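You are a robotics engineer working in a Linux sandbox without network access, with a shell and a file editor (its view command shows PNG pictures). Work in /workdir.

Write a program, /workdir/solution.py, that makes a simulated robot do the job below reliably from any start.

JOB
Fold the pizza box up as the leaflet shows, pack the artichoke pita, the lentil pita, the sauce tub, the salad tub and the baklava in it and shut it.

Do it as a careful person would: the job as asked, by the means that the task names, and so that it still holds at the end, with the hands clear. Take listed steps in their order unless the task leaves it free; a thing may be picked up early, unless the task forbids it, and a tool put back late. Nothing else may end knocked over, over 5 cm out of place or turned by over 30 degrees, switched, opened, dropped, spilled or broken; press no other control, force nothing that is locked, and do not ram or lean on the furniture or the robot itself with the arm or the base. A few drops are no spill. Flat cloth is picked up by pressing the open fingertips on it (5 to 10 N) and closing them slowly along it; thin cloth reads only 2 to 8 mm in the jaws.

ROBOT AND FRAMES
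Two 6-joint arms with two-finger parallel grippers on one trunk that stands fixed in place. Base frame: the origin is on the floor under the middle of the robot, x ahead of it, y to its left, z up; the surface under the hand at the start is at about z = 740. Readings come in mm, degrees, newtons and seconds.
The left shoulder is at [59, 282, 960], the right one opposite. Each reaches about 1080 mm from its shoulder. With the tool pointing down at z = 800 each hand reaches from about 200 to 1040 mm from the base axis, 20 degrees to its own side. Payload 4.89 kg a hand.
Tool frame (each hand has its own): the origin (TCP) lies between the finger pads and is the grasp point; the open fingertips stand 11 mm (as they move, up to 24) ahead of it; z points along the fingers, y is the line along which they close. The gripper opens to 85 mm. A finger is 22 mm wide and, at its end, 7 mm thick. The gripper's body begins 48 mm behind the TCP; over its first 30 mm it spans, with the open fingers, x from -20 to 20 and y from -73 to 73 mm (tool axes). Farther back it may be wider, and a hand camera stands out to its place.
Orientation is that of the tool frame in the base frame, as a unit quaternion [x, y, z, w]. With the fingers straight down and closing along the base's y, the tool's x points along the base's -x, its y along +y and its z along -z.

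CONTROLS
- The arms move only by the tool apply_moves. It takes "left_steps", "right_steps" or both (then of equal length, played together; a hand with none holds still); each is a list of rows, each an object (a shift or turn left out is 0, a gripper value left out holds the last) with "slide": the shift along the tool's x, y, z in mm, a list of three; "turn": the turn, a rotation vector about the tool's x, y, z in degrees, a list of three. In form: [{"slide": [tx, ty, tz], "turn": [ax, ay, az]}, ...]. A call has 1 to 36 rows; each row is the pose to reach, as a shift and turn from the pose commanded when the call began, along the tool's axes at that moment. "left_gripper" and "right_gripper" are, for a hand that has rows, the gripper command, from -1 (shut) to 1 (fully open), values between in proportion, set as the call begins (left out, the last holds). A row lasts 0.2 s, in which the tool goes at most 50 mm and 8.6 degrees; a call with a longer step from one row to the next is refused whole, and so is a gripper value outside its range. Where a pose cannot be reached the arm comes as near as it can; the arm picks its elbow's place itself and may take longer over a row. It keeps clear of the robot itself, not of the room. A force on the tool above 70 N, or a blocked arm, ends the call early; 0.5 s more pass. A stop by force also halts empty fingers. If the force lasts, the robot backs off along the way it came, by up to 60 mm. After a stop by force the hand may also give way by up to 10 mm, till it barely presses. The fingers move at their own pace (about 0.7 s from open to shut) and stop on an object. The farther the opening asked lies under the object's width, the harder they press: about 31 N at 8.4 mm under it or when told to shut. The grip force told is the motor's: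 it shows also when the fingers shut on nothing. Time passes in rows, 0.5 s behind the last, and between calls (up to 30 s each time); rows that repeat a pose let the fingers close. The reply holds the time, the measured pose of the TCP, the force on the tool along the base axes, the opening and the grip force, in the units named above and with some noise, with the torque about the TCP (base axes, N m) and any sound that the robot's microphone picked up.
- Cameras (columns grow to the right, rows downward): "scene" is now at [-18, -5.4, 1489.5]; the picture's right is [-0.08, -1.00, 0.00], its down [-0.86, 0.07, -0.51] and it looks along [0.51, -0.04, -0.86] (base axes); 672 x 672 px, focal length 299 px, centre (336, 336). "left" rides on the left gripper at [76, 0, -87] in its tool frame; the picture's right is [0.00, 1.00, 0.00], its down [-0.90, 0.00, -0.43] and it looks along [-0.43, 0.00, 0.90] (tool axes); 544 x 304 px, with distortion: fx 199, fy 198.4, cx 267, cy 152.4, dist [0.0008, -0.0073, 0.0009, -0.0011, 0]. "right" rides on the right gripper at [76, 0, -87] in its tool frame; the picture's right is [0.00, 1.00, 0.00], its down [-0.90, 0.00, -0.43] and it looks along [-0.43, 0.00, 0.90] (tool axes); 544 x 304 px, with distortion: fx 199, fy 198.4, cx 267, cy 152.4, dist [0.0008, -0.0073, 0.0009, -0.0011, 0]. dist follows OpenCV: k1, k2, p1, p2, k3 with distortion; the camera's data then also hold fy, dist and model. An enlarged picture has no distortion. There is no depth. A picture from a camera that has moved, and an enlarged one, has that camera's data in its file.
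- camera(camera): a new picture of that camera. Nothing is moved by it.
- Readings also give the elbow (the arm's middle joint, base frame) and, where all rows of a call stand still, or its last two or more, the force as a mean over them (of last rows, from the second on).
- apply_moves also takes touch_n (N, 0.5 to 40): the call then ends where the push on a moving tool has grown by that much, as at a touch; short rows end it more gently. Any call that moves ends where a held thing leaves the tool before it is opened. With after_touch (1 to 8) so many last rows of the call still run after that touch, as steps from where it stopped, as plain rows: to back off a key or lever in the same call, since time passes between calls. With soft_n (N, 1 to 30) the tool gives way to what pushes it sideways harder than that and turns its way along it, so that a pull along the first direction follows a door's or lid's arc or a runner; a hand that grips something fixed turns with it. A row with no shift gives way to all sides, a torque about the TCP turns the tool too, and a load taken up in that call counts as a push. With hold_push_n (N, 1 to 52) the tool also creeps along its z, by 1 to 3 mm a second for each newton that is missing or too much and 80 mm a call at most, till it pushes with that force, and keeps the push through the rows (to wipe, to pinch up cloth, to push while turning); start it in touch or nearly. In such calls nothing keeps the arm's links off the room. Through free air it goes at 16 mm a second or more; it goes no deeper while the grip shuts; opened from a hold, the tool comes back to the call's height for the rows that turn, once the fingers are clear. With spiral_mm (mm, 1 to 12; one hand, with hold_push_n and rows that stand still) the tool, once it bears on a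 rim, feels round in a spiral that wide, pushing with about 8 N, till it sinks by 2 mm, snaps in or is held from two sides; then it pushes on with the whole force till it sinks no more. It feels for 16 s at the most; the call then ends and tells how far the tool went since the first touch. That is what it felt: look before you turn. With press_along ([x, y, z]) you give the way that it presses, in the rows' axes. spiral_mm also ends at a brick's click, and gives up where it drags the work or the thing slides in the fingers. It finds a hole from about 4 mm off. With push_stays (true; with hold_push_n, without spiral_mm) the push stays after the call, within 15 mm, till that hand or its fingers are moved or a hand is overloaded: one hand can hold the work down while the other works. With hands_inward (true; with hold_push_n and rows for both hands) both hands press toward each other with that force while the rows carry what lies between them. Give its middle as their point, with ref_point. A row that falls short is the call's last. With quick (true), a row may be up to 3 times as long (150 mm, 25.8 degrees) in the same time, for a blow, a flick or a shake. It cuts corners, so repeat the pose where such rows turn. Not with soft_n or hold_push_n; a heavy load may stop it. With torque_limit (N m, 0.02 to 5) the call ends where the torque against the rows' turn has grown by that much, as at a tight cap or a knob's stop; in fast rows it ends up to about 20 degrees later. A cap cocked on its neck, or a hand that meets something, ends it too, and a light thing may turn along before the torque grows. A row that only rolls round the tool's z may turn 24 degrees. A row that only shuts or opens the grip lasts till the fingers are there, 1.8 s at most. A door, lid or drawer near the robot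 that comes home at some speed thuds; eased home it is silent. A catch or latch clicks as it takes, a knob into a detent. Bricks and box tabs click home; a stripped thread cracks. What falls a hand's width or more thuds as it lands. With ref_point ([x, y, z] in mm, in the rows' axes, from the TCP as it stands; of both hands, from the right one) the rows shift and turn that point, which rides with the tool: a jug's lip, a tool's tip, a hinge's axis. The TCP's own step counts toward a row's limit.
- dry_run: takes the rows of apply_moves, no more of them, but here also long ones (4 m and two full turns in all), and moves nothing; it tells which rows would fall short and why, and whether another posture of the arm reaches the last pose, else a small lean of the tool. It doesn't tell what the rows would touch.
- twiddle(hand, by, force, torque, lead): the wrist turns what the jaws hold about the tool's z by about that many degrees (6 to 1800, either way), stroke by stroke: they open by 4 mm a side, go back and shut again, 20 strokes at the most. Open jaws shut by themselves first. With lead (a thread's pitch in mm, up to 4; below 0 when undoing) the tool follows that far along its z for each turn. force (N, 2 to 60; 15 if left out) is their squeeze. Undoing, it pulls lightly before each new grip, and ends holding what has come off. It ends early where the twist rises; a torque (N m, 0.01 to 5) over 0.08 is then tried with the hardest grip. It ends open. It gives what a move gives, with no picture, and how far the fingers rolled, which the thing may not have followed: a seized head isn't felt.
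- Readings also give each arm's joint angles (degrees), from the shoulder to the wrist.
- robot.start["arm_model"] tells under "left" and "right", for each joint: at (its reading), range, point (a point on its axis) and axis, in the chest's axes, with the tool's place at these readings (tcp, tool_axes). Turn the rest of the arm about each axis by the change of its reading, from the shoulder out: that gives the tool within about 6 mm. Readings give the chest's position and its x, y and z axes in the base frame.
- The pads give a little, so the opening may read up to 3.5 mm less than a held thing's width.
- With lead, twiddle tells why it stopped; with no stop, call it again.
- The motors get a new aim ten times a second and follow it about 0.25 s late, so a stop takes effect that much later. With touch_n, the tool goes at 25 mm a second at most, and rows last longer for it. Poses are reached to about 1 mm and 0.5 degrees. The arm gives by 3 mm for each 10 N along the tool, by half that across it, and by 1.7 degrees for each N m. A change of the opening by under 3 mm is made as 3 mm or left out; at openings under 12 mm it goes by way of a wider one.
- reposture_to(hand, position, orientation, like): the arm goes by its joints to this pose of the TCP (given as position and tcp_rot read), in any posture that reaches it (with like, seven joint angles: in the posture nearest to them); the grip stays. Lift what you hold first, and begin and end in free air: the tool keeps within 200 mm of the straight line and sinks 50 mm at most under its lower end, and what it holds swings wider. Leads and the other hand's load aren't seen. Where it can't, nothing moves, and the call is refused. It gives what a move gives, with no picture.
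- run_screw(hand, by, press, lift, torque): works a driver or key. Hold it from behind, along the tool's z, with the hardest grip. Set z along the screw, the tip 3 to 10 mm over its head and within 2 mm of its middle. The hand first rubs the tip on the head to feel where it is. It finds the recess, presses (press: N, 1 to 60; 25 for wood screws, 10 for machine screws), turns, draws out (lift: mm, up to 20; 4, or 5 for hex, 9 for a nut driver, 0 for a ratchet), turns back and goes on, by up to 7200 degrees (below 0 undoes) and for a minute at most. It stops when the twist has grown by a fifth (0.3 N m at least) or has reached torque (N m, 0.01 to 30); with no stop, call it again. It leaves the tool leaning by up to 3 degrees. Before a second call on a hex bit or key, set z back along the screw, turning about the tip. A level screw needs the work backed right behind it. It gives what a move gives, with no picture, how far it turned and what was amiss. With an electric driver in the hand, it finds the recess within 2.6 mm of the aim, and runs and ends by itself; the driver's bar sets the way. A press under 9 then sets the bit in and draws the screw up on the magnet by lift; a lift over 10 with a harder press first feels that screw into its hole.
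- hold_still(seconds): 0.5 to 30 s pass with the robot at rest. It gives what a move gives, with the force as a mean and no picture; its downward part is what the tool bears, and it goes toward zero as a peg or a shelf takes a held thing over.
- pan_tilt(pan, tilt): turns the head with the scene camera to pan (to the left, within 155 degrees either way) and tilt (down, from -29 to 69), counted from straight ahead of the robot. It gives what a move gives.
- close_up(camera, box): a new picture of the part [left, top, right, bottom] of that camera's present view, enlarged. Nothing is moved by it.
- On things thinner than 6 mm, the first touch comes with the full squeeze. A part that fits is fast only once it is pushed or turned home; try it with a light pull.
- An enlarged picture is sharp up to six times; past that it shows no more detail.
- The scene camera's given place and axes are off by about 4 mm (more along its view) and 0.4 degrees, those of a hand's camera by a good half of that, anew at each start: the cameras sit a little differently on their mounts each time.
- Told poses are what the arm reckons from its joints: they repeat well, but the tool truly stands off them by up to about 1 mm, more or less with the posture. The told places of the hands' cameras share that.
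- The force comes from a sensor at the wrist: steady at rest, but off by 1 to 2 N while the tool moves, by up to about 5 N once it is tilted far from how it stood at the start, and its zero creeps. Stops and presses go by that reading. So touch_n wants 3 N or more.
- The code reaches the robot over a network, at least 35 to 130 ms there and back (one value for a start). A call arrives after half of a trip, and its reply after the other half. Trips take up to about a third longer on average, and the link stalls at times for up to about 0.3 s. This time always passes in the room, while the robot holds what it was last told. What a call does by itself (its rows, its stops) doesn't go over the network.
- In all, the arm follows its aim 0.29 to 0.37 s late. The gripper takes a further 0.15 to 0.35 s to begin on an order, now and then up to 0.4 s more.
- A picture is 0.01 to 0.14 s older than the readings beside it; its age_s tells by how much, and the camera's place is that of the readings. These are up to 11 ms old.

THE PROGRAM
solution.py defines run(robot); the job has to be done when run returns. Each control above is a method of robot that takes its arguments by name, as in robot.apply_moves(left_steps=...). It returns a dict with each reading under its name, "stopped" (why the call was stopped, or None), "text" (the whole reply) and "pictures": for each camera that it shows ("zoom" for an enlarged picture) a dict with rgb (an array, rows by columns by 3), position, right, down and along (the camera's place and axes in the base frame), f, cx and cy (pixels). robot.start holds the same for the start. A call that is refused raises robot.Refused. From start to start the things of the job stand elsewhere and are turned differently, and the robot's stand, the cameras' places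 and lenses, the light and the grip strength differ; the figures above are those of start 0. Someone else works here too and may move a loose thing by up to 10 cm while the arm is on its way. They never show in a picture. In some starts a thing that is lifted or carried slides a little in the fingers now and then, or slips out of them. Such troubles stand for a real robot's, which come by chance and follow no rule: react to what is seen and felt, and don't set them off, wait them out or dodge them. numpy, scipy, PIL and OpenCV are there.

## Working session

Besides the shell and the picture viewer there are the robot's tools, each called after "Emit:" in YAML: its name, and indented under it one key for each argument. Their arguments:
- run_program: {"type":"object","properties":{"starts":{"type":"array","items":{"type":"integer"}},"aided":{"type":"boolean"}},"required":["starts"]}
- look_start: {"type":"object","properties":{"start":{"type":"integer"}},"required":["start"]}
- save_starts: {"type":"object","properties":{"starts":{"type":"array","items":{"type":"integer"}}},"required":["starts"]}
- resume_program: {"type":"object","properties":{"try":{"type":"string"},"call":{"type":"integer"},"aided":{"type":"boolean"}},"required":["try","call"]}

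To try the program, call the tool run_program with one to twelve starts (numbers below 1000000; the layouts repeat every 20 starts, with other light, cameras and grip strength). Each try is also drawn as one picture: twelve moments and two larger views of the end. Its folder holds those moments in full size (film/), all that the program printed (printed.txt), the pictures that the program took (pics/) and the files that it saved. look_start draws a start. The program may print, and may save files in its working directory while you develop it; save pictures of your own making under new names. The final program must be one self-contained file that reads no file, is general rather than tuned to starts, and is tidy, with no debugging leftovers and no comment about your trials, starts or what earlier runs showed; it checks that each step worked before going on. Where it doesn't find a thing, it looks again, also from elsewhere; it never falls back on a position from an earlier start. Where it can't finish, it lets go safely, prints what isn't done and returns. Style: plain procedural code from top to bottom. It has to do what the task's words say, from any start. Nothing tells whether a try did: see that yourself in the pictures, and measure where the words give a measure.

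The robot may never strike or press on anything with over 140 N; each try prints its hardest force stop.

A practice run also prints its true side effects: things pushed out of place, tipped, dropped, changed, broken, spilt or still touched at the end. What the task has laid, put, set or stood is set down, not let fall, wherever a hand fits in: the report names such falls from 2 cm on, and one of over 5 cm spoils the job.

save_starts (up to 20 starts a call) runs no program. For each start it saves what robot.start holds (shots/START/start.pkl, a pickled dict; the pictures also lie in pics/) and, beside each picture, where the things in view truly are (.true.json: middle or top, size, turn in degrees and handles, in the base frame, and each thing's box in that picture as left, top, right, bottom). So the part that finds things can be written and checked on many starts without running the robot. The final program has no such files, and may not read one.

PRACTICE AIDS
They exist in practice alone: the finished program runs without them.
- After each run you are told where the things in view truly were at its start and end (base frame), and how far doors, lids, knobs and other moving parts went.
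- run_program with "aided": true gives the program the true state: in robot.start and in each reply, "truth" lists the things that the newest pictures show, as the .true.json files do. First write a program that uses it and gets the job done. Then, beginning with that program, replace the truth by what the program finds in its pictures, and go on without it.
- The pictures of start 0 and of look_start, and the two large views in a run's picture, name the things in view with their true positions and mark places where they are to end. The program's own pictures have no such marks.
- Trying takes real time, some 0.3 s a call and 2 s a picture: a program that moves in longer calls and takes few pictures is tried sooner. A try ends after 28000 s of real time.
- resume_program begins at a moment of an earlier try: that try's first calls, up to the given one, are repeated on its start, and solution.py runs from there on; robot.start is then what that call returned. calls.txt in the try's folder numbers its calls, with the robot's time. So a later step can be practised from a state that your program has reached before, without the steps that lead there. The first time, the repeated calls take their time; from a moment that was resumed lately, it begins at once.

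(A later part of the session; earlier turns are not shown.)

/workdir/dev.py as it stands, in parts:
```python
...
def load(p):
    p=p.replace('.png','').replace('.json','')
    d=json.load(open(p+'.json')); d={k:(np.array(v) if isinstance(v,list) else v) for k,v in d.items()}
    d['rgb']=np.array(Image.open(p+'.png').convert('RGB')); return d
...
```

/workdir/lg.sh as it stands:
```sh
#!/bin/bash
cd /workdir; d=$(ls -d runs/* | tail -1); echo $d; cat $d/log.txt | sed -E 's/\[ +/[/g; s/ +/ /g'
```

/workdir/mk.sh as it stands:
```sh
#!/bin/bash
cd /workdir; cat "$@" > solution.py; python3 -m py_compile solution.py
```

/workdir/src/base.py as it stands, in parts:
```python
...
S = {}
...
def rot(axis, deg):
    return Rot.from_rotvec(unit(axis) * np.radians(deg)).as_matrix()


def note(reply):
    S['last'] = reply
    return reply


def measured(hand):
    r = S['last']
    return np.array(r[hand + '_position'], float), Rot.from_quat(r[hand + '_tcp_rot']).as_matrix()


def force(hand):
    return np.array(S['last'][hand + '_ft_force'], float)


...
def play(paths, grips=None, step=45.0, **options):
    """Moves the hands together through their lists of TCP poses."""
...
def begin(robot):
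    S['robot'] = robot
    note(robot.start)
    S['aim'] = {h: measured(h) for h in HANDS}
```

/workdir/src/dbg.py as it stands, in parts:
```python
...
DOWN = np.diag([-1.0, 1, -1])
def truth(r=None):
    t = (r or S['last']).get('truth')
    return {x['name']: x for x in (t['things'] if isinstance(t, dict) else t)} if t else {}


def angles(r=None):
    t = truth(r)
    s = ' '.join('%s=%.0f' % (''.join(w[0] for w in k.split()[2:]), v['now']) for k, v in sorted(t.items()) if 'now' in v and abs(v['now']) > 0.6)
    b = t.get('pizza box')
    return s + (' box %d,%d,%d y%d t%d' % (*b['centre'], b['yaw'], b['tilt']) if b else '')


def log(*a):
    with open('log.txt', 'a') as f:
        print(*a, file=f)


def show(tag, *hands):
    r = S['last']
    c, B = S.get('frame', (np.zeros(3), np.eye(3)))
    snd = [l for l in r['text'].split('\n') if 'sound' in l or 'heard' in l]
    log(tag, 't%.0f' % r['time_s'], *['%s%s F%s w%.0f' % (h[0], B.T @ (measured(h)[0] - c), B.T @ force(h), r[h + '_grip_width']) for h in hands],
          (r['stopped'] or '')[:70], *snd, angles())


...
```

Emit:
run_program:
  starts: [1]
  aided: true

```text
start 1: the program ran to its end; ended at 30 s after 19 calls; force stops 0; side effects: lunch box is still touched; picture: runs/008_start1/film.png
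truly, at the start (base frame, mm): pizza box middle [417.0, 197.0, 741.0], turned 0.0 degrees; artichoke pita middle [369.0, -51.0, 753.0], turned 12.0 degrees; pizza box inside top [417.0, 199.0, 743.0], turned 0.0 degrees; lentil pita middle [520.0, -71.0, 753.0], turned 17.0 degrees; sauce tub middle [285.0, -171.0, 754.0], turned 54.0 degrees; salad tub middle [524.0, -193.0, 754.0], turned 119.0 degrees; baklava middle [439.0, -168.0, 752.0], turned 91.0 degrees; pizza box right back ear middle [544.0, 331.0, 741.0], turned to 0.0 degrees (shut 90.0, open 0.0); box leaflet middle [739.0, 124.0, 873.0], turned -92.0 degrees; pizza box right side middle [545.0, 198.0, 741.0], turned to 0.0 degrees (shut 90.0, open 0.0); pizza box right lid wing middle [533.0, 463.0, 741.0], turned to 0.0 degrees (shut 90.0, open 0.0); pizza box back wall middle [416.0, 331.0, 741.0], turned to -0.0 degrees (shut 90.0, open 0.0); slotted comb middle [564.0, -465.0, 764.0], turned -90.0 degrees; slotted comb middle [516.0, -465.0, 764.0], turned -90.0 degrees; medium divider middle [380.0, -365.0, 782.0], turned 0.0 degrees; tall divider middle [380.0, -405.0, 790.0], turned 0.0 degrees
truly, at the end (base frame, mm): pizza box middle [416.0, 199.0, 741.0], turned 1.0 degrees; artichoke pita middle [369.0, -51.0, 753.0], turned 12.0 degrees; pizza box inside top [416.0, 200.0, 743.0], turned 1.0 degrees; lentil pita middle [520.0, -71.0, 753.0], turned 17.0 degrees; sauce tub middle [285.0, -171.0, 754.0], turned 54.0 degrees; pizza box left side middle [288.0, 197.0, 741.0], turned to 0.0 degrees (shut 90.0, open 0.0); pizza box right back ear middle [543.0, 333.0, 742.0], turned to 0.0 degrees (shut 90.0, open 0.0); pizza box right side middle [545.0, 200.0, 742.0], turned to 0.4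 degrees (shut 90.0, open 0.0); pizza box front wall middle [418.0, 65.0, 742.0], turned to 0.0 degrees (shut 90.0, open 0.0); pizza box left front ear middle [290.0, 64.0, 742.0], turned to 0.0 degrees (shut 90.0, open 0.0); pizza box wall top middle [419.0, 35.0, 742.0], turned to -0.0 degrees (shut 90.0, open 0.0); pizza box inner wall middle [419.0, 6.0, 742.0], turned to -0.0 degrees (shut 90.0, open 0.0); pizza box back wall middle [415.0, 332.0, 741.0], turned to 0.0 degrees (shut 90.0, open 0.0); pizza box left back ear middle [287.0, 329.0, 742.0], turned to 0.0 degrees (shut 90.0, open 0.0); box leaflet middle [739.0, 124.0, 873.0], turned -92.0 degrees; pizza box right front ear middle [546.0, 68.0, 742.0], turned to -0.0 degrees (shut 90.0, open 0.0)
truly, parts that move: pizza box right back ear turns from 90 (shut) to 0 (open) degrees: 0 at the start, 0 to 0 on the way, 0 at the end; pizza box right side turns from 90 (shut) to 0 (open) degrees: 0 at the start, 0 to 7.5 on the way, 0.4 at the end; pizza box right lid wing turns from 90 (shut) to 0 (open) degrees: 0 at the start, 0 to 0 on the way, 0 at the end; pizza box back wall turns from 90 (shut) to 0 (open) degrees: -0 at the start, -0 to -0 on the way, 0 at the end; pizza box left side turns from 90 (shut) to 0 (open) degrees: 0 at the start, 0 to 0 on the way, 0 at the end; pizza box front wall turns from 90 (shut) to 0 (open) degrees: -0 at the start, -0 to -0 on the way, 0 at the end; pizza box left front ear turns from 90 (shut) to 0 (open) degrees: -0 at the start, -0 to -0 on the way, 0 at the end; pizza box wall top turns from 90 (shut) to 0 (open) degrees: -0 at the start, -0 to -0 on the way, -0 at the end
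```

```bash
cd /workdir; ./lg.sh
```

```text
runs/008_start1
press t6 r[-49.8 -30.2 13.1] F[-4.1 -7.4 29.3] w86 box 417,197,741 y0 t0
pad table [158.6 69.1 0.1]
x153.5 [154.5 70.4 0.3] t10 l[113. 70.4 15. ] F[0.6 0.1 2.2] w85 box 417,198,741 y0 t0
x152.0 [153.3 70.2 0.4] t11 l[111.8 70.2 15.1] F[3.6 0.4 1.1] w85 box 417,198,741 y0 t0
x150.5 [153.1 70.2 0.3] t12 l[111.6 70.2 15. ] F[6.9 0.6 0.5] w85 box 417,198,741 y0 t0
a4 [152.8 70.7 3.8] t14 l[111.3 70.7 18.5] F[7.3 0.5 -1.2] w85 rs=4 box 417,198,741 y0 t0
a8 [152.3 70.9 7.4] t15 l[110.8 70.9 22.1] F[8. 1.1 -1.8] w85 rs=8 box 417,198,741 y1 t0
a15 [148.7 70.1 13.5] t16 l[107.2 70.1 28.2] F[-0.5 -0.1 0.1] w85 box 416,198,741 y1 t0
 rel t18 l[128.4 70.3 28.4] F[-0.4 0.2 0.1] w85 box 416,198,741 y1 t0
xside table [158.7 69.8 0.1]
x153.5 [154.4 70.5 0.2] t24 l[164.6 70.5 24.6] F[0.3 0.1 0.1] w0 box 416,198,741 y1 t0
x152.0 [153.2 70.2 -0.2] t25 l[163.4 70.2 24.2] F[1. -0.4 1.6] w0 box 416,198,741 y1 t0
x150.5 [152.8 70.5 0.7] t26 l[163. 70.5 25.1] F[6. -0.3 0.4] w0 box 416,198,741 y1 t0
a4 [152.5 70.6 3.4] t27 l[162.7 70.6 27.8] F[6.7 -0.3 -1.9] w0 rs=4 box 416,199,741 y1 t0
a8 [150.6 70.4 7.4] t28 l[160.8 70.4 31.8] F[-0.4 -0.3 0.3] w0 box 416,199,741 y1 t0
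 rel t30 l[180.6 71. 31.8] F[-0.4 -0.2 0.3] w0 box 416,199,741 y1 t0
```

```bash
cd /workdir; sed -i "s/'%s=%.0f' % (''.join/'%s=%.1f' % (''.join/" src/dbg.py; cat > src/e1.py <<'E'


def run(robot):
    begin(robot)
    b = truth()['pizza box']; c = np.array(b['centre']); c[2] = 740
    B = rot([0, 0, 1], b['yaw']); S['frame'] = c, B
    W = lambda x, y, z: c + B @ [x, y, z]
    RL = B @ rot([0, 0, 1], -90) @ DOWN
    RR = B @ rot([0, 0, 1], 90) @ DOWN
    play({'left': [(W(170, 80, 200), RL), (W(120, 80, 52), RL)], 'right': [(W(-50, -30, 250), RR), (W(-50, -30, 18), RR)]})
    play({'right': [S['aim']['right']] * 5}, hold_push_n=35, push_stays=True); show('press', 'right')
    lean = lambda a: B @ rot([0, 1, 0], a) @ B.T
    off = [0, 42.6, 11]
    for name, lam, ov, dz, seq in (('slow', 5, 4, 0, [[2], [4], [6], [8], [10], [12], [14]]), ('fast', 5, 4, 0, [[5, 11, 18]]), ('hard', 3, 7, -1.5, [[5, 11, 18]]), ('lean', 14, 4, -1, [[5, 11, 18]])):
        R = lean(lam) @ RL
        P = lambda x, z: (W(x, 60, z) - R @ off, R)
        play({'left': [P(160, 4)]})
        play({'left': [P(160, -5)]}, touch_n=3, step=2)
        tip = lambda: B.T @ (measured('left')[0] + R @ off - c)
        z0 = tip()[2]; log(name, 'table', tip())
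        x0 = 154 - ov
        play({'left': [P(x0, z0 + dz)]}, step=3); show('x %s' % tip(), 'left')
        for aa in seq:
            play({'left': [P(x0 - 53 * (1 - np.cos(np.radians(a))), z0 + 53 * np.sin(np.radians(a))) for a in aa]}); show('a%d %s' % (aa[-1], tip()), 'left')
        z = tip()[2]
        play({'left': [P(165, z)]}, step=20); show('  rel', 'left')
E
./mk.sh src/base.py src/dbg.py src/e1.py
```

```text
(no output)
```

Emit:
run_program:
  starts: [1]
  aided: true

```text
start 1: the program ran to its end; ended at 40 s after 28 calls; force stops 0; side effects: lunch box is still touched; picture: runs/009_start1/film.png
truly, at the start (base frame, mm): pizza box middle [417.0, 197.0, 741.0], turned 0.0 degrees; artichoke pita middle [369.0, -51.0, 753.0], turned 12.0 degrees; pizza box inside top [417.0, 199.0, 743.0], turned 0.0 degrees; lentil pita middle [520.0, -71.0, 753.0], turned 17.0 degrees; sauce tub middle [285.0, -171.0, 754.0], turned 54.0 degrees; salad tub middle [524.0, -193.0, 754.0], turned 119.0 degrees; baklava middle [439.0, -168.0, 752.0], turned 91.0 degrees; pizza box right back ear middle [544.0, 331.0, 741.0], turned to 0.0 degrees (shut 90.0, open 0.0); box leaflet middle [739.0, 124.0, 873.0], turned -92.0 degrees; pizza box right side middle [545.0, 198.0, 741.0], turned to 0.0 degrees (shut 90.0, open 0.0); pizza box right lid wing middle [533.0, 463.0, 741.0], turned to 0.0 degrees (shut 90.0, open 0.0); pizza box back wall middle [416.0, 331.0, 741.0], turned to -0.0 degrees (shut 90.0, open 0.0); slotted comb middle [564.0, -465.0, 764.0], turned -90.0 degrees; slotted comb middle [516.0, -465.0, 764.0], turned -90.0 degrees; medium divider middle [380.0, -365.0, 782.0], turned 0.0 degrees; tall divider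 middle [380.0, -405.0, 790.0], turned 0.0 degrees
truly, at the end (base frame, mm): pizza box middle [416.0, 199.0, 741.0], turned 1.0 degrees; artichoke pita middle [369.0, -51.0, 753.0], turned 12.0 degrees; pizza box inside top [416.0, 201.0, 743.0], turned 1.0 degrees; lentil pita middle [520.0, -71.0, 753.0], turned 17.0 degrees; sauce tub middle [285.0, -171.0, 754.0], turned 54.0 degrees; pizza box right side middle [544.0, 202.0, 743.0], turned to 3.1 degrees (shut 90.0, open 0.0); pizza box right back ear middle [541.0, 334.0, 743.0], turned to 0.0 degrees (shut 90.0, open 0.0); pizza box left side middle [288.0, 197.0, 741.0], turned to 0.1 degrees (shut 90.0, open 0.0); pizza box front wall middle [418.0, 66.0, 742.0], turned to 0.0 degrees (shut 90.0, open 0.0); pizza box left front ear middle [290.0, 64.0, 742.0], turned to 0.0 degrees (shut 90.0, open 0.0); pizza box wall top middle [419.0, 36.0, 742.0], turned to -0.0 degrees (shut 90.0, open 0.0); pizza box back wall middle [413.0, 333.0, 741.0], turned to 0.0 degrees (shut 90.0, open 0.0); pizza box inner wall middle [419.0, 7.0, 742.0], turned to -0.0 degrees (shut 90.0, open 0.0); pizza box left back ear middle [285.0, 329.0, 742.0], turned to 0.0 degrees (shut 90.0, open 0.0); pizza box right front ear middle [546.0, 69.0, 743.0], turned to -0.0 degrees (shut 90.0, open 0.0); pizza box right lid wing middle [529.0, 467.0, 742.0], turned to -0.0 degrees (shut 90.0, open 0.0)
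truly, parts that move: pizza box right back ear turns from 90 (shut) to 0 (open) degrees: 0 at the start, 0 to 0 on the way, 0 at the end; pizza box right side turns from 90 (shut) to 0 (open) degrees: 0 at the start, 0 to 18.5 on the way, 3.1 at the end; pizza box right lid wing turns from 90 (shut) to 0 (open) degrees: 0 at the start, 0 to 0 on the way, -0 at the end; pizza box back wall turns from 90 (shut) to 0 (open) degrees: -0 at the start, -0 to -0 on the way, 0 at the end; pizza box left side turns from 90 (shut) to 0 (open) degrees: 0 at the start, 0 to 0.1 on the way, 0.1 at the end; pizza box front wall turns from 90 (shut) to 0 (open) degrees: -0 at the start, -0 to -0 on the way, 0 at the end; pizza box left front ear turns from 90 (shut) to 0 (open) degrees: -0 at the start, -0 to -0 on the way, 0 at the end; pizza box wall top turns from 90 (shut) to 0 (open) degrees: -0 at the start, -0 to -0 on the way, -0 at the end
```

```bash
cd /workdir; ./lg.sh | sed -E 's/ l\[[^]]*\]//'
```

```text
runs/009_start1
press t6 r[-49.7 -30.2 13. ] F[-5. -8.6 34. ] w86 box 417,197,741 y0 t0
slow table [159.6 59. 0.2]
x [153.1 60.8 0.7] t10 F[8.1 0.8 0.1] w86 box 417,198,741 y0 t0
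a2 [152.8 60.8 2.8] t11 F[9.1 0.9 -0.9] w86 rs=2.6 box 417,198,741 y0 t0
a4 [152.6 61.2 4.4] t12 F[6.1 0.8 -2.1] w85 rs=4.2 box 417,198,741 y0 t0
a6 [152.7 61.2 5.8] t14 F[6.3 0.6 -2.1] w85 rs=5.8 box 417,198,741 y1 t0
a8 [152.1 61.4 7.4] t14 F[8.3 1.4 -2.1] w86 rs=7.6 box 417,198,741 y1 t0
a10 [152. 61.4 8.8] t16 F[7.1 0.4 -2.7] w85 rs=8.8 box 417,198,741 y1 t0
a12 [151.4 61.4 11.1] t16 F[8.3 1.4 -2.4] w86 rs=11.1 box 416,198,741 y1 t0
a14 [148.3 61. 12.7] t18 F[0. 0.4 0.3] w85 box 416,198,741 y1 t0
 rel t19 F[-0.4 0.6 0.4] w85 box 416,198,741 y1 t0
fast table [160.5 60.5 0.1]
x [152.4 59.8 0.2] t23 F[9.6 1.1 -0.3] w86 box 416,198,741 y1 t0
a18 [147. 59.9 16.2] t24 F[0.4 1. -0.2] w85 box 416,199,741 y1 t0
 rel t25 F[-0.3 0.5 0.6] w85 box 416,199,741 y1 t0
hard table [159.7 59.6 0.1]
x [151.4 61.1 0.1] t30 F[13.8 1.9 -0.3] w86 box 416,199,741 y1 t0
a18 [148.5 61.2 16.8] t31 F[12.3 3. -1.5] w86 rs=18.5 box 416,199,741 y1 t0
 rel t32 F[-0.1 0.2 0.4] w85 rs=2.8 box 416,199,741 y1 t0
lean table [160. 60.2 1.1]
x [151.3 60.2 0.9] t37 F[4.8 0.1 0.6] w85 rs=2.8 box 416,199,741 y1 t0
a18 [146.7 60. 17.4] t39 F[0.2 0.8 -0.5] w85 rs=3.1 box 416,199,741 y1 t0
 rel t40 F[-0.7 0.8 0. ] w85 rs=3.1 box 416,199,741 y1 t0
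```

```bash
cd /workdir
cat > src/e1.py <<'E'


def run(robot):
    begin(robot)
    b = truth()['pizza box']; c = np.array(b['centre']); c[2] = 740
    B = rot([0, 0, 1], b['yaw']); S['frame'] = c, B
    W = lambda x, y, z: c + B @ [x, y, z]
    RL = B @ rot([0, 0, 1], -90) @ DOWN
    lean = lambda a: B @ rot([0, 1, 0], a) @ B.T
    RR = lean(-15) @ B @ DOWN
    RR = B @ rot([1, 0, 0], 20) @ rot([0, 0, 1], 90) @ DOWN
    off = [0, 42.6, 11]
    R = lean(3) @ RL
    P = lambda x, z, y=30: (W(x, y, z) - R @ off, R)
    play({'left': [(W(170, 80, 200), RL), P(160, 4)], 'right': [(W(-40, -50, 250), RR), (W(-40, -50, 20), RR)]})
    play({'right': [S['aim']['right']] * 5}, hold_push_n=45, push_stays=True, press_along=(RR.T @ [0, 0, -1]).tolist()); show('press', 'right')
    play({'left': [P(160, -5)]}, touch_n=3, step=2)
    tip = lambda: B.T @ (measured('left')[0] + R @ off - c)
    z0 = tip()[2]; log('table', tip())
    x0 = 154 - 8
    play({'left': [P(x0, z0 - 1.5)]}, step=3); show('x %s' % tip(), 'left')
    play({'left': [P(x0 + 0.15 * a - 53 * (1 - np.cos(np.radians(a))), z0 + 53 * np.sin(np.radians(a)) - 0.1 * max(a - 20, 0), 30) for a in (5, 11, 18, 26, 35, 45)]}); show('a45 %s' % tip(), 'left', 'right')
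    play({'left': [P(160, 30, 80)]}, step=20); show('  rel', 'left')
    off = np.array([0, 11, 22.5])
    play({'left': [P(160, 22, 80)]}, {'left': 22})
    play({'left': [P(160, 22, 80)]* 2})
    for x, wait in ((115, 0), (103, 0), (103, 8), (93, 0), (85, 0), (78, 0)):
        play({'left': [P(x, 30, 80)] * 3}, step=15); show('x%d' % x, 'left')
        if wait: note(robot.hold_still(seconds=wait)); show('waited', 'left')
        play({'left': [P(x + 26, 30, 80)] * 2}, step=15); show('  rel', 'left')
    note(robot.hold_still(seconds=5)); show('5s', 'left')
    note(robot.hold_still(seconds=10)); show('15s', 'left')
    robot.camera(camera='right')
E
./mk.sh src/base.py src/dbg.py src/e1.py
```

```text
(no output)
```

Emit:
run_program:
  starts: [1]
  aided: true

```text
start 1: the program ran to its end; ended at 60 s after 24 calls; force stops 0; side effects: lunch box is still touched; picture: runs/010_start1/film.png
truly, at the start (base frame, mm): pizza box middle [417.0, 197.0, 741.0], turned 0.0 degrees; artichoke pita middle [369.0, -51.0, 753.0], turned 12.0 degrees; pizza box inside top [417.0, 199.0, 743.0], turned 0.0 degrees; lentil pita middle [520.0, -71.0, 753.0], turned 17.0 degrees; sauce tub middle [285.0, -171.0, 754.0], turned 54.0 degrees; salad tub middle [524.0, -193.0, 754.0], turned 119.0 degrees; baklava middle [439.0, -168.0, 752.0], turned 91.0 degrees; pizza box right back ear middle [544.0, 331.0, 741.0], turned to 0.0 degrees (shut 90.0, open 0.0); box leaflet middle [739.0, 124.0, 873.0], turned -92.0 degrees; pizza box right side middle [545.0, 198.0, 741.0], turned to 0.0 degrees (shut 90.0, open 0.0); pizza box right lid wing middle [533.0, 463.0, 741.0], turned to 0.0 degrees (shut 90.0, open 0.0); pizza box back wall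 middle [416.0, 331.0, 741.0], turned to -0.0 degrees (shut 90.0, open 0.0); slotted comb middle [564.0, -465.0, 764.0], turned -90.0 degrees; slotted comb middle [516.0, -465.0, 764.0], turned -90.0 degrees; medium divider middle [380.0, -365.0, 782.0], turned 0.0 degrees; tall divider middle [380.0, -405.0, 790.0], turned 0.0 degrees
truly, at the end (base frame, mm): pizza box middle [417.0, 199.0, 741.0], turned 1.0 degrees; artichoke pita middle [369.0, -51.0, 753.0], turned 12.0 degrees; pizza box inside top [417.0, 201.0, 743.0], turned 1.0 degrees; lentil pita middle [520.0, -71.0, 753.0], turned 17.0 degrees; sauce tub middle [285.0, -171.0, 754.0], turned 54.0 degrees; salad tub middle [524.0, -193.0, 754.0], turned 119.0 degrees; baklava middle [439.0, -168.0, 752.0], turned 91.0 degrees; pizza box right back ear middle [543.0, 333.0, 742.0], turned to 0.0 degrees (shut 90.0, open 0.0); pizza box front wall middle [419.0, 66.0, 742.0], turned to 0.1 degrees (shut 90.0, open 0.0); pizza box right side middle [545.0, 201.0, 742.0], turned to 0.9 degrees (shut 90.0, open 0.0); pizza box left side middle [289.0, 197.0, 741.0], turned to 0.1 degrees (shut 90.0, open 0.0); pizza box wall top middle [419.0, 36.0, 742.0], turned to -0.0 degrees (shut 90.0, open 0.0); pizza box left front ear middle [291.0, 64.0, 742.0], turned to 0.0 degrees (shut 90.0, open 0.0); pizza box back wall middle [415.0, 332.0, 741.0], turned to 0.0 degrees (shut 90.0, open 0.0); pizza box inner wall middle [420.0, 6.0, 742.0], turned to -0.0 degrees (shut 90.0, open 0.0); pizza box right front ear middle [547.0, 68.0, 742.0], turned to 0.0 degrees (shut 90.0, open 0.0)
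truly, parts that move: pizza box right back ear turns from 90 (shut) to 0 (open) degrees: 0 at the start, 0 to 0 on the way, 0 at the end; pizza box right side turns from 90 (shut) to 0 (open) degrees: 0 at the start, 0 to 0.9 on the way, 0.9 at the end; pizza box right lid wing turns from 90 (shut) to 0 (open) degrees: 0 at the start, 0 to 0 on the way, 0 at the end; pizza box back wall turns from 90 (shut) to 0 (open) degrees: -0 at the start, -0 to -0 on the way, 0 at the end; pizza box front wall turns from 90 (shut) to 0 (open) degrees: -0 at the start, -0 to 0.1 on the way, 0.1 at the end; pizza box left side turns from 90 (shut) to 0 (open) degrees: 0 at the start, 0 to 0.1 on the way, 0.1 at the end; pizza box wall top turns from 90 (shut) to 0 (open) degrees: -0 at the start, -0 to -0 on the way, -0 at the end; pizza box left front ear turns from 90 (shut) to 0 (open) degrees: -0 at the start, -0 to -0 on the way, 0 at the end
```

```bash
cd /workdir; ./lg.sh
```

```text
runs/010_start1
press t6 r[-39.7 -49.9 15.8] F[-6.7 -6.6 44.4] w86 box 417,198,741 y0 t0
table [159.3 29.1 0.1]
x [152.5 31.4 -0.1] t10 l[110.5 31.4 13.1] F[16.4 1.3 0.2] w86 box 416,198,741 y1 t0
a45 [137.7 30.2 35. ] t12 l[95.7 30.2 48.2] F[0.1 0.3 0.1] w85 r[-39.4 -49.1 15.6] F[-6.9 -5.5 46.5] w86 rs=0.8 box 416,198,741 y1 t0
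 rel t13 l[118.3 80.6 42.9] F[-0.1 0.2 0.2] w85 rs=0.8 box 416,198,741 y1 t0
x115 t18 l[105.6 80.2 53. ] F[0.1 -0.3 0.3] w22 rs=0.8 box 416,198,741 y1 t0
 rel t19 l[131.6 81. 52.8] F[0. 0.1 0.4] w22 rs=0.8 box 416,198,741 y1 t0
x103 t21 l[93.6 80.3 53.6] F[-0.2 -0.1 0.5] w22 rs=0.8 box 416,198,741 y1 t0
 rel t23 l[119.7 80.4 53.3] F[-0.2 0.3 -0.6] w22 rs=0.8 box 416,199,741 y1 t0
x103 t24 l[93.6 80.8 52.8] F[0.4 0.7 -0.1] w22 rs=0.8 box 416,199,741 y1 t0
waited t33 l[93.7 80.7 52.8] F[0.1 0.7 -0.3] w22 rs=0.8 box 416,199,741 y1 t0
 rel t34 l[119.8 80.2 53. ] F[0. 0.2 0. ] w22 rs=0.8 box 417,199,741 y1 t0
x93 t36 l[83.7 80.2 53. ] F[-0.2 -0.2 0.7] w22 rs=0.8 box 417,199,741 y1 t0
 rel t38 l[109.2 81.1 53.1] F[-0.1 -0.4 -0.4] w22 rs=0.8 box 417,199,741 y1 t0
x85 t39 l[75.8 80.2 53.5] F[-0.4 -0.1 0.1] w22 rs=0.8 box 417,199,741 y1 t0
 rel t41 l[101.9 80. 53.1] F[-0.3 0.1 -0.2] w22 rs=0.8 box 417,199,741 y1 t0
x78 t43 l[68.5 80.3 52.9] F[0.3 0. 0. ] w22 rs=0.8 box 417,199,741 y1 t0
 rel t44 l[94.5 80.8 53. ] F[0.3 0.6 -0.1] w22 rs=0.8 box 417,199,741 y1 t0
5s t50 l[95. 80.5 53.3] F[0.3 0.4 0.3] w22 rs=0.8 box 417,199,741 y1 t0
15s t60 l[95. 80.5 53.3] F[-0.2 0.2 0.3] w22 rs=0.9 box 417,199,741 y1 t0
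```

```bash
cd /workdir; python3 - <<'E'
s=open('src/e1.py').read()
old=s[s.index("    x0 = 154 - 8"):s.index("    play({'left': [P(160, 30, 80)]}")]
new='''    x0 = 154 - 9
    play({'left': [P(x0, z0 - 1.5)]}, step=3); show('x %s' % tip(), 'left')
    for aa in ((3, 7, 11, 15), (19, 23), (29, 35), (42, 50)):
        play({'left': [P(x0 + 0.25 * max(a - 30, 0) - 53 * (1 - np.cos(np.radians(a))), z0 + 53 * np.sin(np.radians(a)) - 0.25 * max(a - 30, 0), 30) for a in aa]}); show('a%d %s' % (aa[-1], tip()), 'left')
        if force('left')[0] < 1.5: return
'''
open('src/e1.py','w').write(s.replace(old,new))
E
./mk.sh src/base.py src/dbg.py src/e1.py
```

```text
(no output)
```

Emit:
run_program:
  starts: [1]
  aided: true

```text
start 1: the program ran to its end; ended at 64 s after 27 calls; force stops 0; side effects: lunch box is still touched; picture: runs/011_start1/film.png
truly, at the start (base frame, mm): pizza box middle [417.0, 197.0, 741.0], turned 0.0 degrees; artichoke pita middle [369.0, -51.0, 753.0], turned 12.0 degrees; pizza box inside top [417.0, 199.0, 743.0], turned 0.0 degrees; lentil pita middle [520.0, -71.0, 753.0], turned 17.0 degrees; sauce tub middle [285.0, -171.0, 754.0], turned 54.0 degrees; salad tub middle [524.0, -193.0, 754.0], turned 119.0 degrees; baklava middle [439.0, -168.0, 752.0], turned 91.0 degrees; pizza box right back ear middle [544.0, 331.0, 741.0], turned to 0.0 degrees (shut 90.0, open 0.0); box leaflet middle [739.0, 124.0, 873.0], turned -92.0 degrees; pizza box right side middle [545.0, 198.0, 741.0], turned to 0.0 degrees (shut 90.0, open 0.0); pizza box right lid wing middle [533.0, 463.0, 741.0], turned to 0.0 degrees (shut 90.0, open 0.0); pizza box back wall middle [416.0, 331.0, 741.0], turned to -0.0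 degrees (shut 90.0, open 0.0); slotted comb middle [564.0, -465.0, 764.0], turned -90.0 degrees; slotted comb middle [516.0, -465.0, 764.0], turned -90.0 degrees; medium divider middle [380.0, -365.0, 782.0], turned 0.0 degrees; tall divider middle [380.0, -405.0, 790.0], turned 0.0 degrees
truly, at the end (base frame, mm): pizza box middle [416.0, 199.0, 741.0], turned 1.0 degrees; artichoke pita middle [369.0, -51.0, 753.0], turned 12.0 degrees; pizza box inside top [416.0, 200.0, 743.0], turned 1.0 degrees; lentil pita middle [520.0, -71.0, 753.0], turned 17.0 degrees; sauce tub middle [285.0, -171.0, 754.0], turned 54.0 degrees; salad tub middle [524.0, -193.0, 754.0], turned 119.0 degrees; baklava middle [439.0, -168.0, 752.0], turned 91.0 degrees; pizza box right back ear middle [541.0, 333.0, 750.0], turned to 0.0 degrees (shut 90.0, open 0.0); pizza box front wall middle [418.0, 65.0, 742.0], turned to 0.1 degrees (shut 90.0, open 0.0); pizza box right side middle [543.0, 201.0, 750.0], turned to 17.6 degrees (shut 90.0, open 0.0); pizza box left side middle [288.0, 197.0, 741.0], turned to 0.1 degrees (shut 90.0, open 0.0); pizza box wall top middle [419.0, 36.0, 742.0], turned to -0.0 degrees (shut 90.0, open 0.0); pizza box back wall middle [414.0, 332.0, 741.0], turned to 0.0 degrees (shut 90.0, open 0.0); pizza box left front ear middle [290.0, 64.0, 742.0], turned to 0.0 degrees (shut 90.0, open 0.0); pizza box inner wall middle [419.0, 6.0, 742.0], turned to -0.0 degrees (shut 90.0, open 0.0); pizza box right front ear middle [545.0, 68.0, 750.0], turned to 0.0 degrees (shut 90.0, open 0.0)
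truly, parts that move: pizza box right back ear turns from 90 (shut) to 0 (open) degrees: 0 at the start, 0 to 0 on the way, 0 at the end; pizza box right side turns from 90 (shut) to 0 (open) degrees: 0 at the start, 0 to 45.1 on the way, 17.6 at the end; pizza box right lid wing turns from 90 (shut) to 0 (open) degrees: 0 at the start, 0 to 0 on the way, 0 at the end; pizza box back wall turns from 90 (shut) to 0 (open) degrees: -0 at the start, -0 to -0 on the way, 0 at the end; pizza box front wall turns from 90 (shut) to 0 (open) degrees: -0 at the start, -0 to 0.1 on the way, 0.1 at the end; pizza box left side turns from 90 (shut) to 0 (open) degrees: 0 at the start, 0 to 0.1 on the way, 0.1 at the end; pizza box wall top turns from 90 (shut) to 0 (open) degrees: -0 at the start, -0 to -0 on the way, -0 at the end; pizza box left front ear turns from 90 (shut) to 0 (open) degrees: -0 at the start, -0 to -0 on the way, 0 at the end
```

```bash
cd /workdir; ./lg.sh | sed -E 's/ l\[[^]]*\]//'
```

```text
runs/011_start1
press t6 r[-39.3 -49.5 15.9] F[-4.5 -6.4 44. ] w86 box 417,198,741 y0 t0
table [159.8 29. 0.3]
x [152. 31.8 0.3] t10 F[19.5 2. 0.4] w86 rs=0.9 box 416,198,741 y1 t0
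a15 [149.3 31.9 15. ] t11 F[17.1 3.1 -0.8] w86 rs=17.0 box 416,198,741 y1 t0
a23 [146.2 31.8 22.7] t13 F[15. 3.2 1.2] w86 rs=26.0 box 416,198,741 y1 t0
a35 [141.3 31.3 30.8] t14 F[11.3 2.5 2.2] w86 rs=35.3 box 416,198,741 y1 t0
a50 [134.7 31.2 38.3] t15 F[10.6 0.7 3.3] w86 rs=45.1 box 416,198,741 y1 t0
 rel t16 F[-1. 0.3 0.1] w85 rs=17.6 box 416,198,741 y1 t0
x115 t21 F[0.1 -0.3 0.5] w22 rs=17.6 box 416,199,741 y1 t0
 rel t23 F[0.2 0.7 -0.4] w22 rs=17.6 box 416,199,741 y1 t0
x103 t25 F[0.6 1.1 0.1] w22 rs=17.6 box 416,199,741 y1 t0
 rel t26 F[-0.1 0.2 -0.2] w22 rs=17.6 box 416,199,741 y1 t0
x103 t28 F[-0.2 -0.7 -0.1] w22 rs=17.6 box 416,199,741 y1 t0
waited t36 F[-0.3 -0.6 0. ] w22 rs=17.6 box 416,199,741 y1 t0
 rel t38 F[-0.6 -0.1 0.1] w22 rs=17.6 box 416,199,741 y1 t0
x93 t40 F[0. 0.1 -0.2] w22 rs=17.6 box 416,199,741 y1 t0
 rel t41 F[-0.3 0.2 -0.4] w22 rs=17.6 box 416,199,741 y1 t0
x85 t43 F[-0.3 0.4 0.3] w22 rs=17.6 box 416,199,741 y1 t0
 rel t44 F[-0.1 0. 0.2] w22 rs=17.6 box 416,199,741 y1 t0
x78 t46 F[-0.1 0. -0.2] w22 rs=17.6 box 416,199,741 y1 t0
 rel t47 F[-0.5 0.1 0.8] w22 rs=17.6 box 416,199,741 y1 t0
5s t53 F[-0.6 0. 0.5] w22 rs=17.6 box 416,199,741 y1 t0
15s t64 F[-0.6 -0.1 0.3] w22 rs=17.6 box 416,199,741 y1 t0
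```

```bash
cd /workdir; head -9 runs/011_start1/calls.txt | tr '\n' ';'; cat > src/e1.py <<'E'


def run(robot):
    begin(robot)
    c = np.array([416.3, 198.3, 740]); B = rot([0, 0, 1], 0.7); S['frame'] = c, B
    W = lambda x, y, z: c + B @ [x, y, z]
    RL = B @ rot([0, 0, 1], -90) @ DOWN
    lean = lambda a: B @ rot([0, 1, 0], a) @ B.T
    off = [0, 42.6, 11]
    R = lean(3) @ RL
    P = lambda x, z, y=30: (W(x, y, z) - R @ off, R)
    play({'left': [P(170, 38, 80)]}, step=20); show('  rel', 'left')
    off = np.array([0, 11, 22.5])
    R = lean(12) @ RL
    play({'left': [P(185, 60, 80)]}, {'left': 22})
    play({'left': [P(170, 3, 80)]})
    play({'left': [P(150, 5, 80), P(135, 20, 80), P(122, 28, 80)]}, step=10); show('in', 'left')
    for x, wait in ((115, 0), (103, 0), (103, 6), (93, 0), (85, 0), (78, 0)):
        z = 28 if x > 90 else 24
        play({'left': [P(x, z, 80)] * 2}, step=15); show('x%d' % x, 'left')
        if wait: note(robot.hold_still(seconds=wait)); show('waited', 'left')
        play({'left': [P(x + 34, 22, 80)] * 2}, step=20); show('  rel', 'left')
    note(robot.hold_still(seconds=5)); show('5s', 'left')
    robot.camera(camera='right')
    robot.camera(camera='left')
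E
./mk.sh src/base.py src/dbg.py src/e1.py; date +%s
```

```text
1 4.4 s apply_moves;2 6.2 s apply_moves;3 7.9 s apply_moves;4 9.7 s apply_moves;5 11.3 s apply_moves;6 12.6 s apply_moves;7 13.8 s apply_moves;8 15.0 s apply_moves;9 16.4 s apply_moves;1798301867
```

Emit:
resume_program:
  try: "011_start1"
  call: 8
  aided: true

```text
start 1: the program ran to its end; ended at 54 s after 20 calls; force stops 0; side effects: lunch box is still touched; lunch box right side is still touched; picture: runs/012_start1/film.png
truly, at the start (base frame, mm): pizza box middle [417.0, 197.0, 741.0], turned 0.0 degrees; artichoke pita middle [369.0, -51.0, 753.0], turned 12.0 degrees; pizza box inside top [417.0, 199.0, 743.0], turned 0.0 degrees; lentil pita middle [520.0, -71.0, 753.0], turned 17.0 degrees; sauce tub middle [285.0, -171.0, 754.0], turned 54.0 degrees; salad tub middle [524.0, -193.0, 754.0], turned 119.0 degrees; baklava middle [439.0, -168.0, 752.0], turned 91.0 degrees; pizza box right back ear middle [544.0, 331.0, 741.0], turned to 0.0 degrees (shut 90.0, open 0.0); box leaflet middle [739.0, 124.0, 873.0], turned -92.0 degrees; pizza box right side middle [545.0, 198.0, 741.0], turned to 0.0 degrees (shut 90.0, open 0.0); pizza box right lid wing middle [533.0, 463.0, 741.0], turned to 0.0 degrees (shut 90.0, open 0.0); pizza box back wall middle [416.0, 331.0, 741.0], turned to -0.0 degrees (shut 90.0, open 0.0); slotted comb middle [564.0, -465.0, 764.0], turned -90.0 degrees; slotted comb middle [516.0, -465.0, 764.0], turned -90.0 degrees; medium divider middle [380.0, -365.0, 782.0], turned 0.0 degrees; tall divider middle [380.0, -405.0, 790.0], turned 0.0 degrees
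truly, at the end (base frame, mm): pizza box middle [414.0, 200.0, 741.0], turned 2.0 degrees; artichoke pita middle [369.0, -51.0, 753.0], turned 12.0 degrees; pizza box inside top [414.0, 201.0, 743.0], turned 2.0 degrees; sauce tub middle [285.0, -171.0, 754.0], turned 54.0 degrees; salad tub middle [524.0, -193.0, 754.0], turned 119.0 degrees; baklava middle [439.0, -168.0, 752.0], turned 91.0 degrees; pizza box right back ear middle [520.0, 336.0, 766.0], turned to -0.1 degrees (shut 90.0, open 0.0); pizza box right side middle [524.0, 203.0, 767.0], turned to 70.6 degrees (shut 90.0, open 0.0); pizza box front wall middle [418.0, 66.0, 742.0], turned to 0.0 degrees (shut 90.0, open 0.0); pizza box left side middle [286.0, 196.0, 741.0], turned to 0.1 degrees (shut 90.0, open 0.0); pizza box wall top middle [419.0, 37.0, 742.0], turned to -0.0 degrees (shut 90.0, open 0.0); pizza box left front ear middle [290.0, 63.0, 742.0], turned to 0.0 degrees (shut 90.0, open 0.0); pizza box back wall middle [410.0, 333.0, 741.0], turned to 0.1 degrees (shut 90.0, open 0.0); pizza box inner wall middle [420.0, 7.0, 742.0], turned to -0.0 degrees (shut 90.0, open 0.0); pizza box right lid wing middle [523.0, 468.0, 742.0], turned to -0.0 degrees (shut 90.0, open 0.0); pizza box left back ear middle [282.0, 328.0, 742.0], turned to 0.1 degrees (shut 90.0, open 0.0)
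truly, parts that move: pizza box right back ear turns from 90 (shut) to 0 (open) degrees: 0 at the start, -0.1 to 0 on the way, -0.1 at the end; pizza box right side turns from 90 (shut) to 0 (open) degrees: 0 at the start, 0 to 134.1 on the way, 70.6 at the end; pizza box right lid wing turns from 90 (shut) to 0 (open) degrees: 0 at the start, 0 to 0 on the way, -0 at the end; pizza box back wall turns from 90 (shut) to 0 (open) degrees: -0 at the start, -0 to 0.1 on the way, 0.1 at the end; pizza box front wall turns from 90 (shut) to 0 (open) degrees: -0 at the start, -0 to -0 on the way, 0 at the end; pizza box left side turns from 90 (shut) to 0 (open) degrees: 0 at the start, 0 to 0.1 on the way, 0.1 at the end; pizza box wall top turns from 90 (shut) to 0 (open) degrees: -0 at the start, -0 to -0 on the way, -0 at the end; pizza box left front ear turns from 90 (shut) to 0 (open) degrees: -0 at the start, -0 to -0 on the way, 0 at the end
```

```bash
cd /workdir; ./lg.sh | sed -E 's/ l\[[^]]*\]//'
```

```text
runs/012_start1
 rel t17 F[-0.6 0. 0.4] w85 rs=17.6 box 416,198,741 y1 t0
in t23 F[7. 0.9 1.3] w23 rs=57.8 box 414,199,741 y2 t0
x115 t24 F[6.1 1.5 1.8] w23 rs=66.5 box 414,199,741 y2 t0
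 rel t26 F[-0.3 0.6 -0.3] w22 rs=31.4 box 414,199,741 y2 t0
x103 t28 F[8. 0.6 -0.3] w24 rs=77.6 box 414,199,741 y2 t0
 rel t30 F[0. 1. -0.1] w22 rs=41.9 box 414,199,741 y2 t0
x103 t31 F[8.6 -0.2 0.2] w24 rs=77.7 box 414,199,741 y2 t0
waited t38 F[8.1 0.2 0.1] w24 rs=78.1 box 414,199,741 y2 t0
 rel t39 F[0.2 1.1 0.3] w22 rs=44.1 box 414,199,741 y2 t0
x93 t41 F[9.5 -0.1 -2.7] w25 rs=102.4 box 414,199,741 y2 t0
 rel t42 F[0. 0.7 -0.3] w22 rs=54.6 box 414,199,741 y2 t0
x85 t44 F[9.5 0.4 -0.1] w25 rs=120.7 box 414,200,741 y2 t0
 rel t46 F[-0.2 0.3 0.5] w22 rs=63.4 box 414,200,741 y2 t0
x78 t47 F[7.7 0.9 2.1] w24 rs=134.1 box 414,200,741 y2 t0
 rel t48 F[0. 0.1 0. ] w22 rs=70.7 box 414,200,741 y2 t0
5s t54 F[0.5 -0.1 0.2] w22 rs=70.6 box 414,200,741 y2 t0
```

```bash
cd /workdir
cat > kin.py <<'E'
"""Offline arm model: IK and capsule clearances."""
import numpy as np
from scipy.spatial.transform import Rotation as Rot
def ik(hand,p,R):
    m=1 if hand=='left' else -1
    base=np.array([60,420*m,960.]); z=R[:,2]
    w=p-242*z                      # wrist centre
    d=w-base; r2=d[0]**2+d[1]**2
    if r2<138**2: return None
    h=np.arctan2(d[1],d[0])+m*np.arcsin(137.5/np.sqrt(r2))
    u=np.array([np.cos(h),np.sin(h),0]); n=np.array([-np.sin(h),np.cos(h),0])
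    a=np.cross(z,n); 
    if np.linalg.norm(a)<1e-3: return None
    a/=np.linalg.norm(a)           # wrist2 axis; = u for tool down
    w2=w-100*a; w1=w2+m*n*127
    sh=base-m*n*137.5
    e=w2-sh; X,Z=e@u,e[2]; D=np.hypot(X,Z)
    c=(425**2+392**2-D*D)/(2*425*392)
    if abs(c)>1: return dict(bad='reach %.0f'%D,D=D)
    q4=180-np.degrees(np.arccos(c))
    al=np.arctan2(Z,X)+np.arccos((425**2+D*D-392**2)/(2*425*D))
    el=sh+425*(np.cos(al)*u+np.sin(al)*np.array([0,0,1.]))
    q7=m*np.degrees(np.arctan2(np.cross(a,-R[:,0])@-z,a@-R[:,0]))
    q6=np.degrees(np.arccos(np.clip(z@n*m,-1,1)))
    bad=None
    if q4>162 or q4<6: bad='elbow %.0f'%q4
    if abs(q7)>173: bad='q7 %.0f'%q7
    if q6<12 or q6>168: bad='q6 %.0f'%q6
    return dict(bad=bad,D=D,q1=np.degrees(h),q4=q4,q6=q6,q7=q7,base=base,sh=sh,el=el,el2=el+m*n*130,w1=w1,w2=w2,w=w,a=a,n=n*m)
def tiplen(w): return 24-57.15*(1-np.sqrt(1-((w/2-6.5)/57.15)**2))
def caps(hand,p,R,w):
    k=ik(hand,p,R); T=lambda x,y,z:p+R@[x,y,z]
    L=tiplen(w); C={}
    for s in (1,-1):
        for x in (-7,7):
            C['pad%d%d'%(s,x)]=(T(x,s*(w/2+3.5),L-4),T(x,s*(w/2+3.5),L-36),4)
        C['fol%d'%s]=(T(0,s*(w/2+8),L-32),T(0,s*(w/2+20),L-52),13)
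        C['link%d'%s]=(T(0,s*(w/2+20),L-52),T(0,s*50,-75),15)
    C['palm']=(T(0,-20,-68),T(0,20,-68),20)
    C['body']=(T(0,0,-110),T(0,0,-260),41)
    C['cam']=(T(45,0,-105),T(65,0,-105),24)
    if k and 'w' in k:
        C['w2']=(k['w'],k['w2']-k['a']*18,42); C['w1']=(k['w2'],k['w1']+k['n']*18,42)
        C['fore']=(k['w1'],k['el2'],42); C['elbow']=(k['el2'],k['el']-k['n']*10,60)
        C['upper']=(k['sh'],k['el'],52); C['sh']=(k['sh']-k['n']*10,k['base'],62); C['base']=(k['base'],k['base']-[0,0,160],62)
    return k,C
def segd(A,B):
    a0=np.array([c[0] for c in A])[:,None];a1=np.array([c[1] for c in A])[:,None];b0=np.array([c[0] for c in B])[None];b1=np.array([c[1] for c in B])[None]
    d1=a1-a0;d2=b1-b0;r=a0-b0
    a=(d1*d1).sum(-1);e=(d2*d2).sum(-1);f=(d2*r).sum(-1);c=(d1*r).sum(-1);b=(d1*d2).sum(-1)
    s=np.clip((b*f-c*e)/(a*e-b*b+1e-9),0,1);t=np.clip((b*s+f)/e,0,1);s=np.clip((b*t-c)/a,0,1)
    return np.linalg.norm(r+d1*s[...,None]-d2*t[...,None],axis=-1)-np.array([c[2] for c in A])[:,None]-np.array([c[2] for c in B])[None]
def closest(A,B):
    D=segd(list(A.values()),list(B.values())); i,j=np.unravel_index(D.argmin(),D.shape)
    return D[i,j],list(A)[i]+'/'+list(B)[j]
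def leaflet_clear(C,lf):
    # face leans back from the foot at the front; modelled as a thin board
    c=np.array(lf['centre']); a=np.radians(lf['yaw']+90); ex=np.array([np.cos(a),np.sin(a),0]); ey=np.array([-np.sin(a),np.cos(a),0])
    f=np.array([c[0],c[1],740])-ex*96.5; up=ex*96.5+[0,0,265]; Ln=np.linalg.norm(up); up/=Ln
    best=(1e9,'')
    for n,(p,q,r) in C.items():
        P=p+np.linspace(0,1,9)[:,None]*(q-p)-f
        Q=np.clip(P@ey,-210,210)[:,None]*ey+np.clip(P@up,0,Ln)[:,None]*up
        best=min(best,(np.linalg.norm(P-Q,axis=1).min()-r,n))
    return best
def check(poses,widths,lf=None):
    out={};C={}
    for h in poses:
        k,C[h]=caps(h,*poses[h],widths[h])
        if k is None or k['bad']: out[h+' ik']=(-1,'none' if k is None else k['bad']); continue
        tool={n:c for n,c in C[h].items() if n not in('fore','elbow','upper','sh','base','w1')}
        out[h+' self']=closest(tool,{n:C[h][n] for n in('upper','sh','base')})
        out[h+' fore']=closest({n:c for n,c in tool.items() if n not in('w2',)},{'fore':C[h]['fore']})
        out[h+' table']=min((min(p[2],q[2])-r-740,n) for n,(p,q,r) in C[h].items() if not n.startswith(('pad','base','fol')))
        if lf: out[h+' leaflet']=leaflet_clear(C[h],lf)
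    if len(C)==2: out['arms']=closest(C['left'],C['right'])
    return out
if __name__=='__main__':
    for h,p,q in (('left',[587.2,277,790.1],[.707,.707,0,0]),('right',[416.7,126.7,789.7],[.708,-.706,0,0])):
        k=ik(h,np.array(p),Rot.from_quat(q).as_matrix()); print({a:np.round(k[a],1) for a in('q1','q4','q6','q7','el2')})
E
python3 kin.py
cat > mock.py <<'E'
"""Kinematic stand-in for the robot: reports reach and clearance problems of a program."""
import numpy as np, json, pickle, kin
from scipy.spatial.transform import Rotation as Rot
def things(i):
    th={}
    for c in ['scene','left','right']:
        for t in json.load(open(f'/workdir/shots/{i}/pics/000_{c}.true.json'))['things']: th[t['name']]=t
    if 'box leaflet' not in th:
        th['box leaflet']={'name':'box leaflet','centre':{9:[1036,330,873],14:[770,150,873],18:[820,190,873]}[i],'yaw':-90}
    return th
class Mock:
    class Refused(Exception): pass
    def __init__(s,i,margin=8):
        s.start=pickle.load(open(f'/workdir/shots/{i}/start.pkl','rb')); s.th=things(i)
        s.start['truth']=list(s.th.values()); s.t=0; s.n=0; s.margin=margin; s.tag=''; s.worst={}
        s.pose={h:(np.array(s.start[h+'_position']),Rot.from_quat(s.start[h+'_tcp_rot']).as_matrix()) for h in('left','right')}
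        s.w={'left':85,'right':85}
    def reply(s):
        r=dict(s.start); r['time_s']=s.t; r['text']=''
        for h in s.pose:
            r[h+'_position']=s.pose[h][0].tolist(); r[h+'_tcp_rot']=Rot.from_matrix(s.pose[h][1]).as_quat().tolist(); r[h+'_grip_width']=s.w[h]
        return r
    def apply_moves(s,left_steps=None,right_steps=None,left_gripper=None,right_gripper=None,**o):
        rows={h:r for h,r in(('left',left_steps),('right',right_steps)) if r}; p0=dict(s.pose); s.n+=1
        for h,g in(('left',left_gripper),('right',right_gripper)):
            if g is not None: s.w[h]=(g+1)*42.5
        n=len(list(rows.values())[0]); assert n<=36
        for k in range(n):
            for h in rows:
                r=rows[h][k]; s.pose[h]=(p0[h][0]+p0[h][1]@r['slide'],p0[h][1]@Rot.from_rotvec(r['turn'],degrees=True).as_matrix())
            for key,(d,what) in kin.check(s.pose,s.w,s.th['box leaflet']).items():
                if d<s.worst.get((s.tag,key),(s.margin,))[0]: s.worst[(s.tag,key)]=(d,what,s.n)
        s.t+=0.2*n+0.75
        return s.reply()
    def hold_still(s,seconds): s.t+=seconds; return s.reply()
    def camera(s,**k): return s.reply()
    close_up=camera
    def report(s):
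        return '; '.join('%s %s %.0f %s #%d'%(*k,*v) for k,v in s.worst.items())
E
```

```text
{'q1': np.float64(-0.6), 'q4': np.float64(115.9), 'q6': np.float64(90.0), 'q7': np.float64(-89.4), 'el2': array([ 247.6,  410.5, 1341.3])}
{'q1': np.float64(44.7), 'q4': np.float64(96.8), 'q6': np.float64(90.0), 'q7': np.float64(-45.4), 'el2': array([ 234.8, -236.4, 1301.2])}
```

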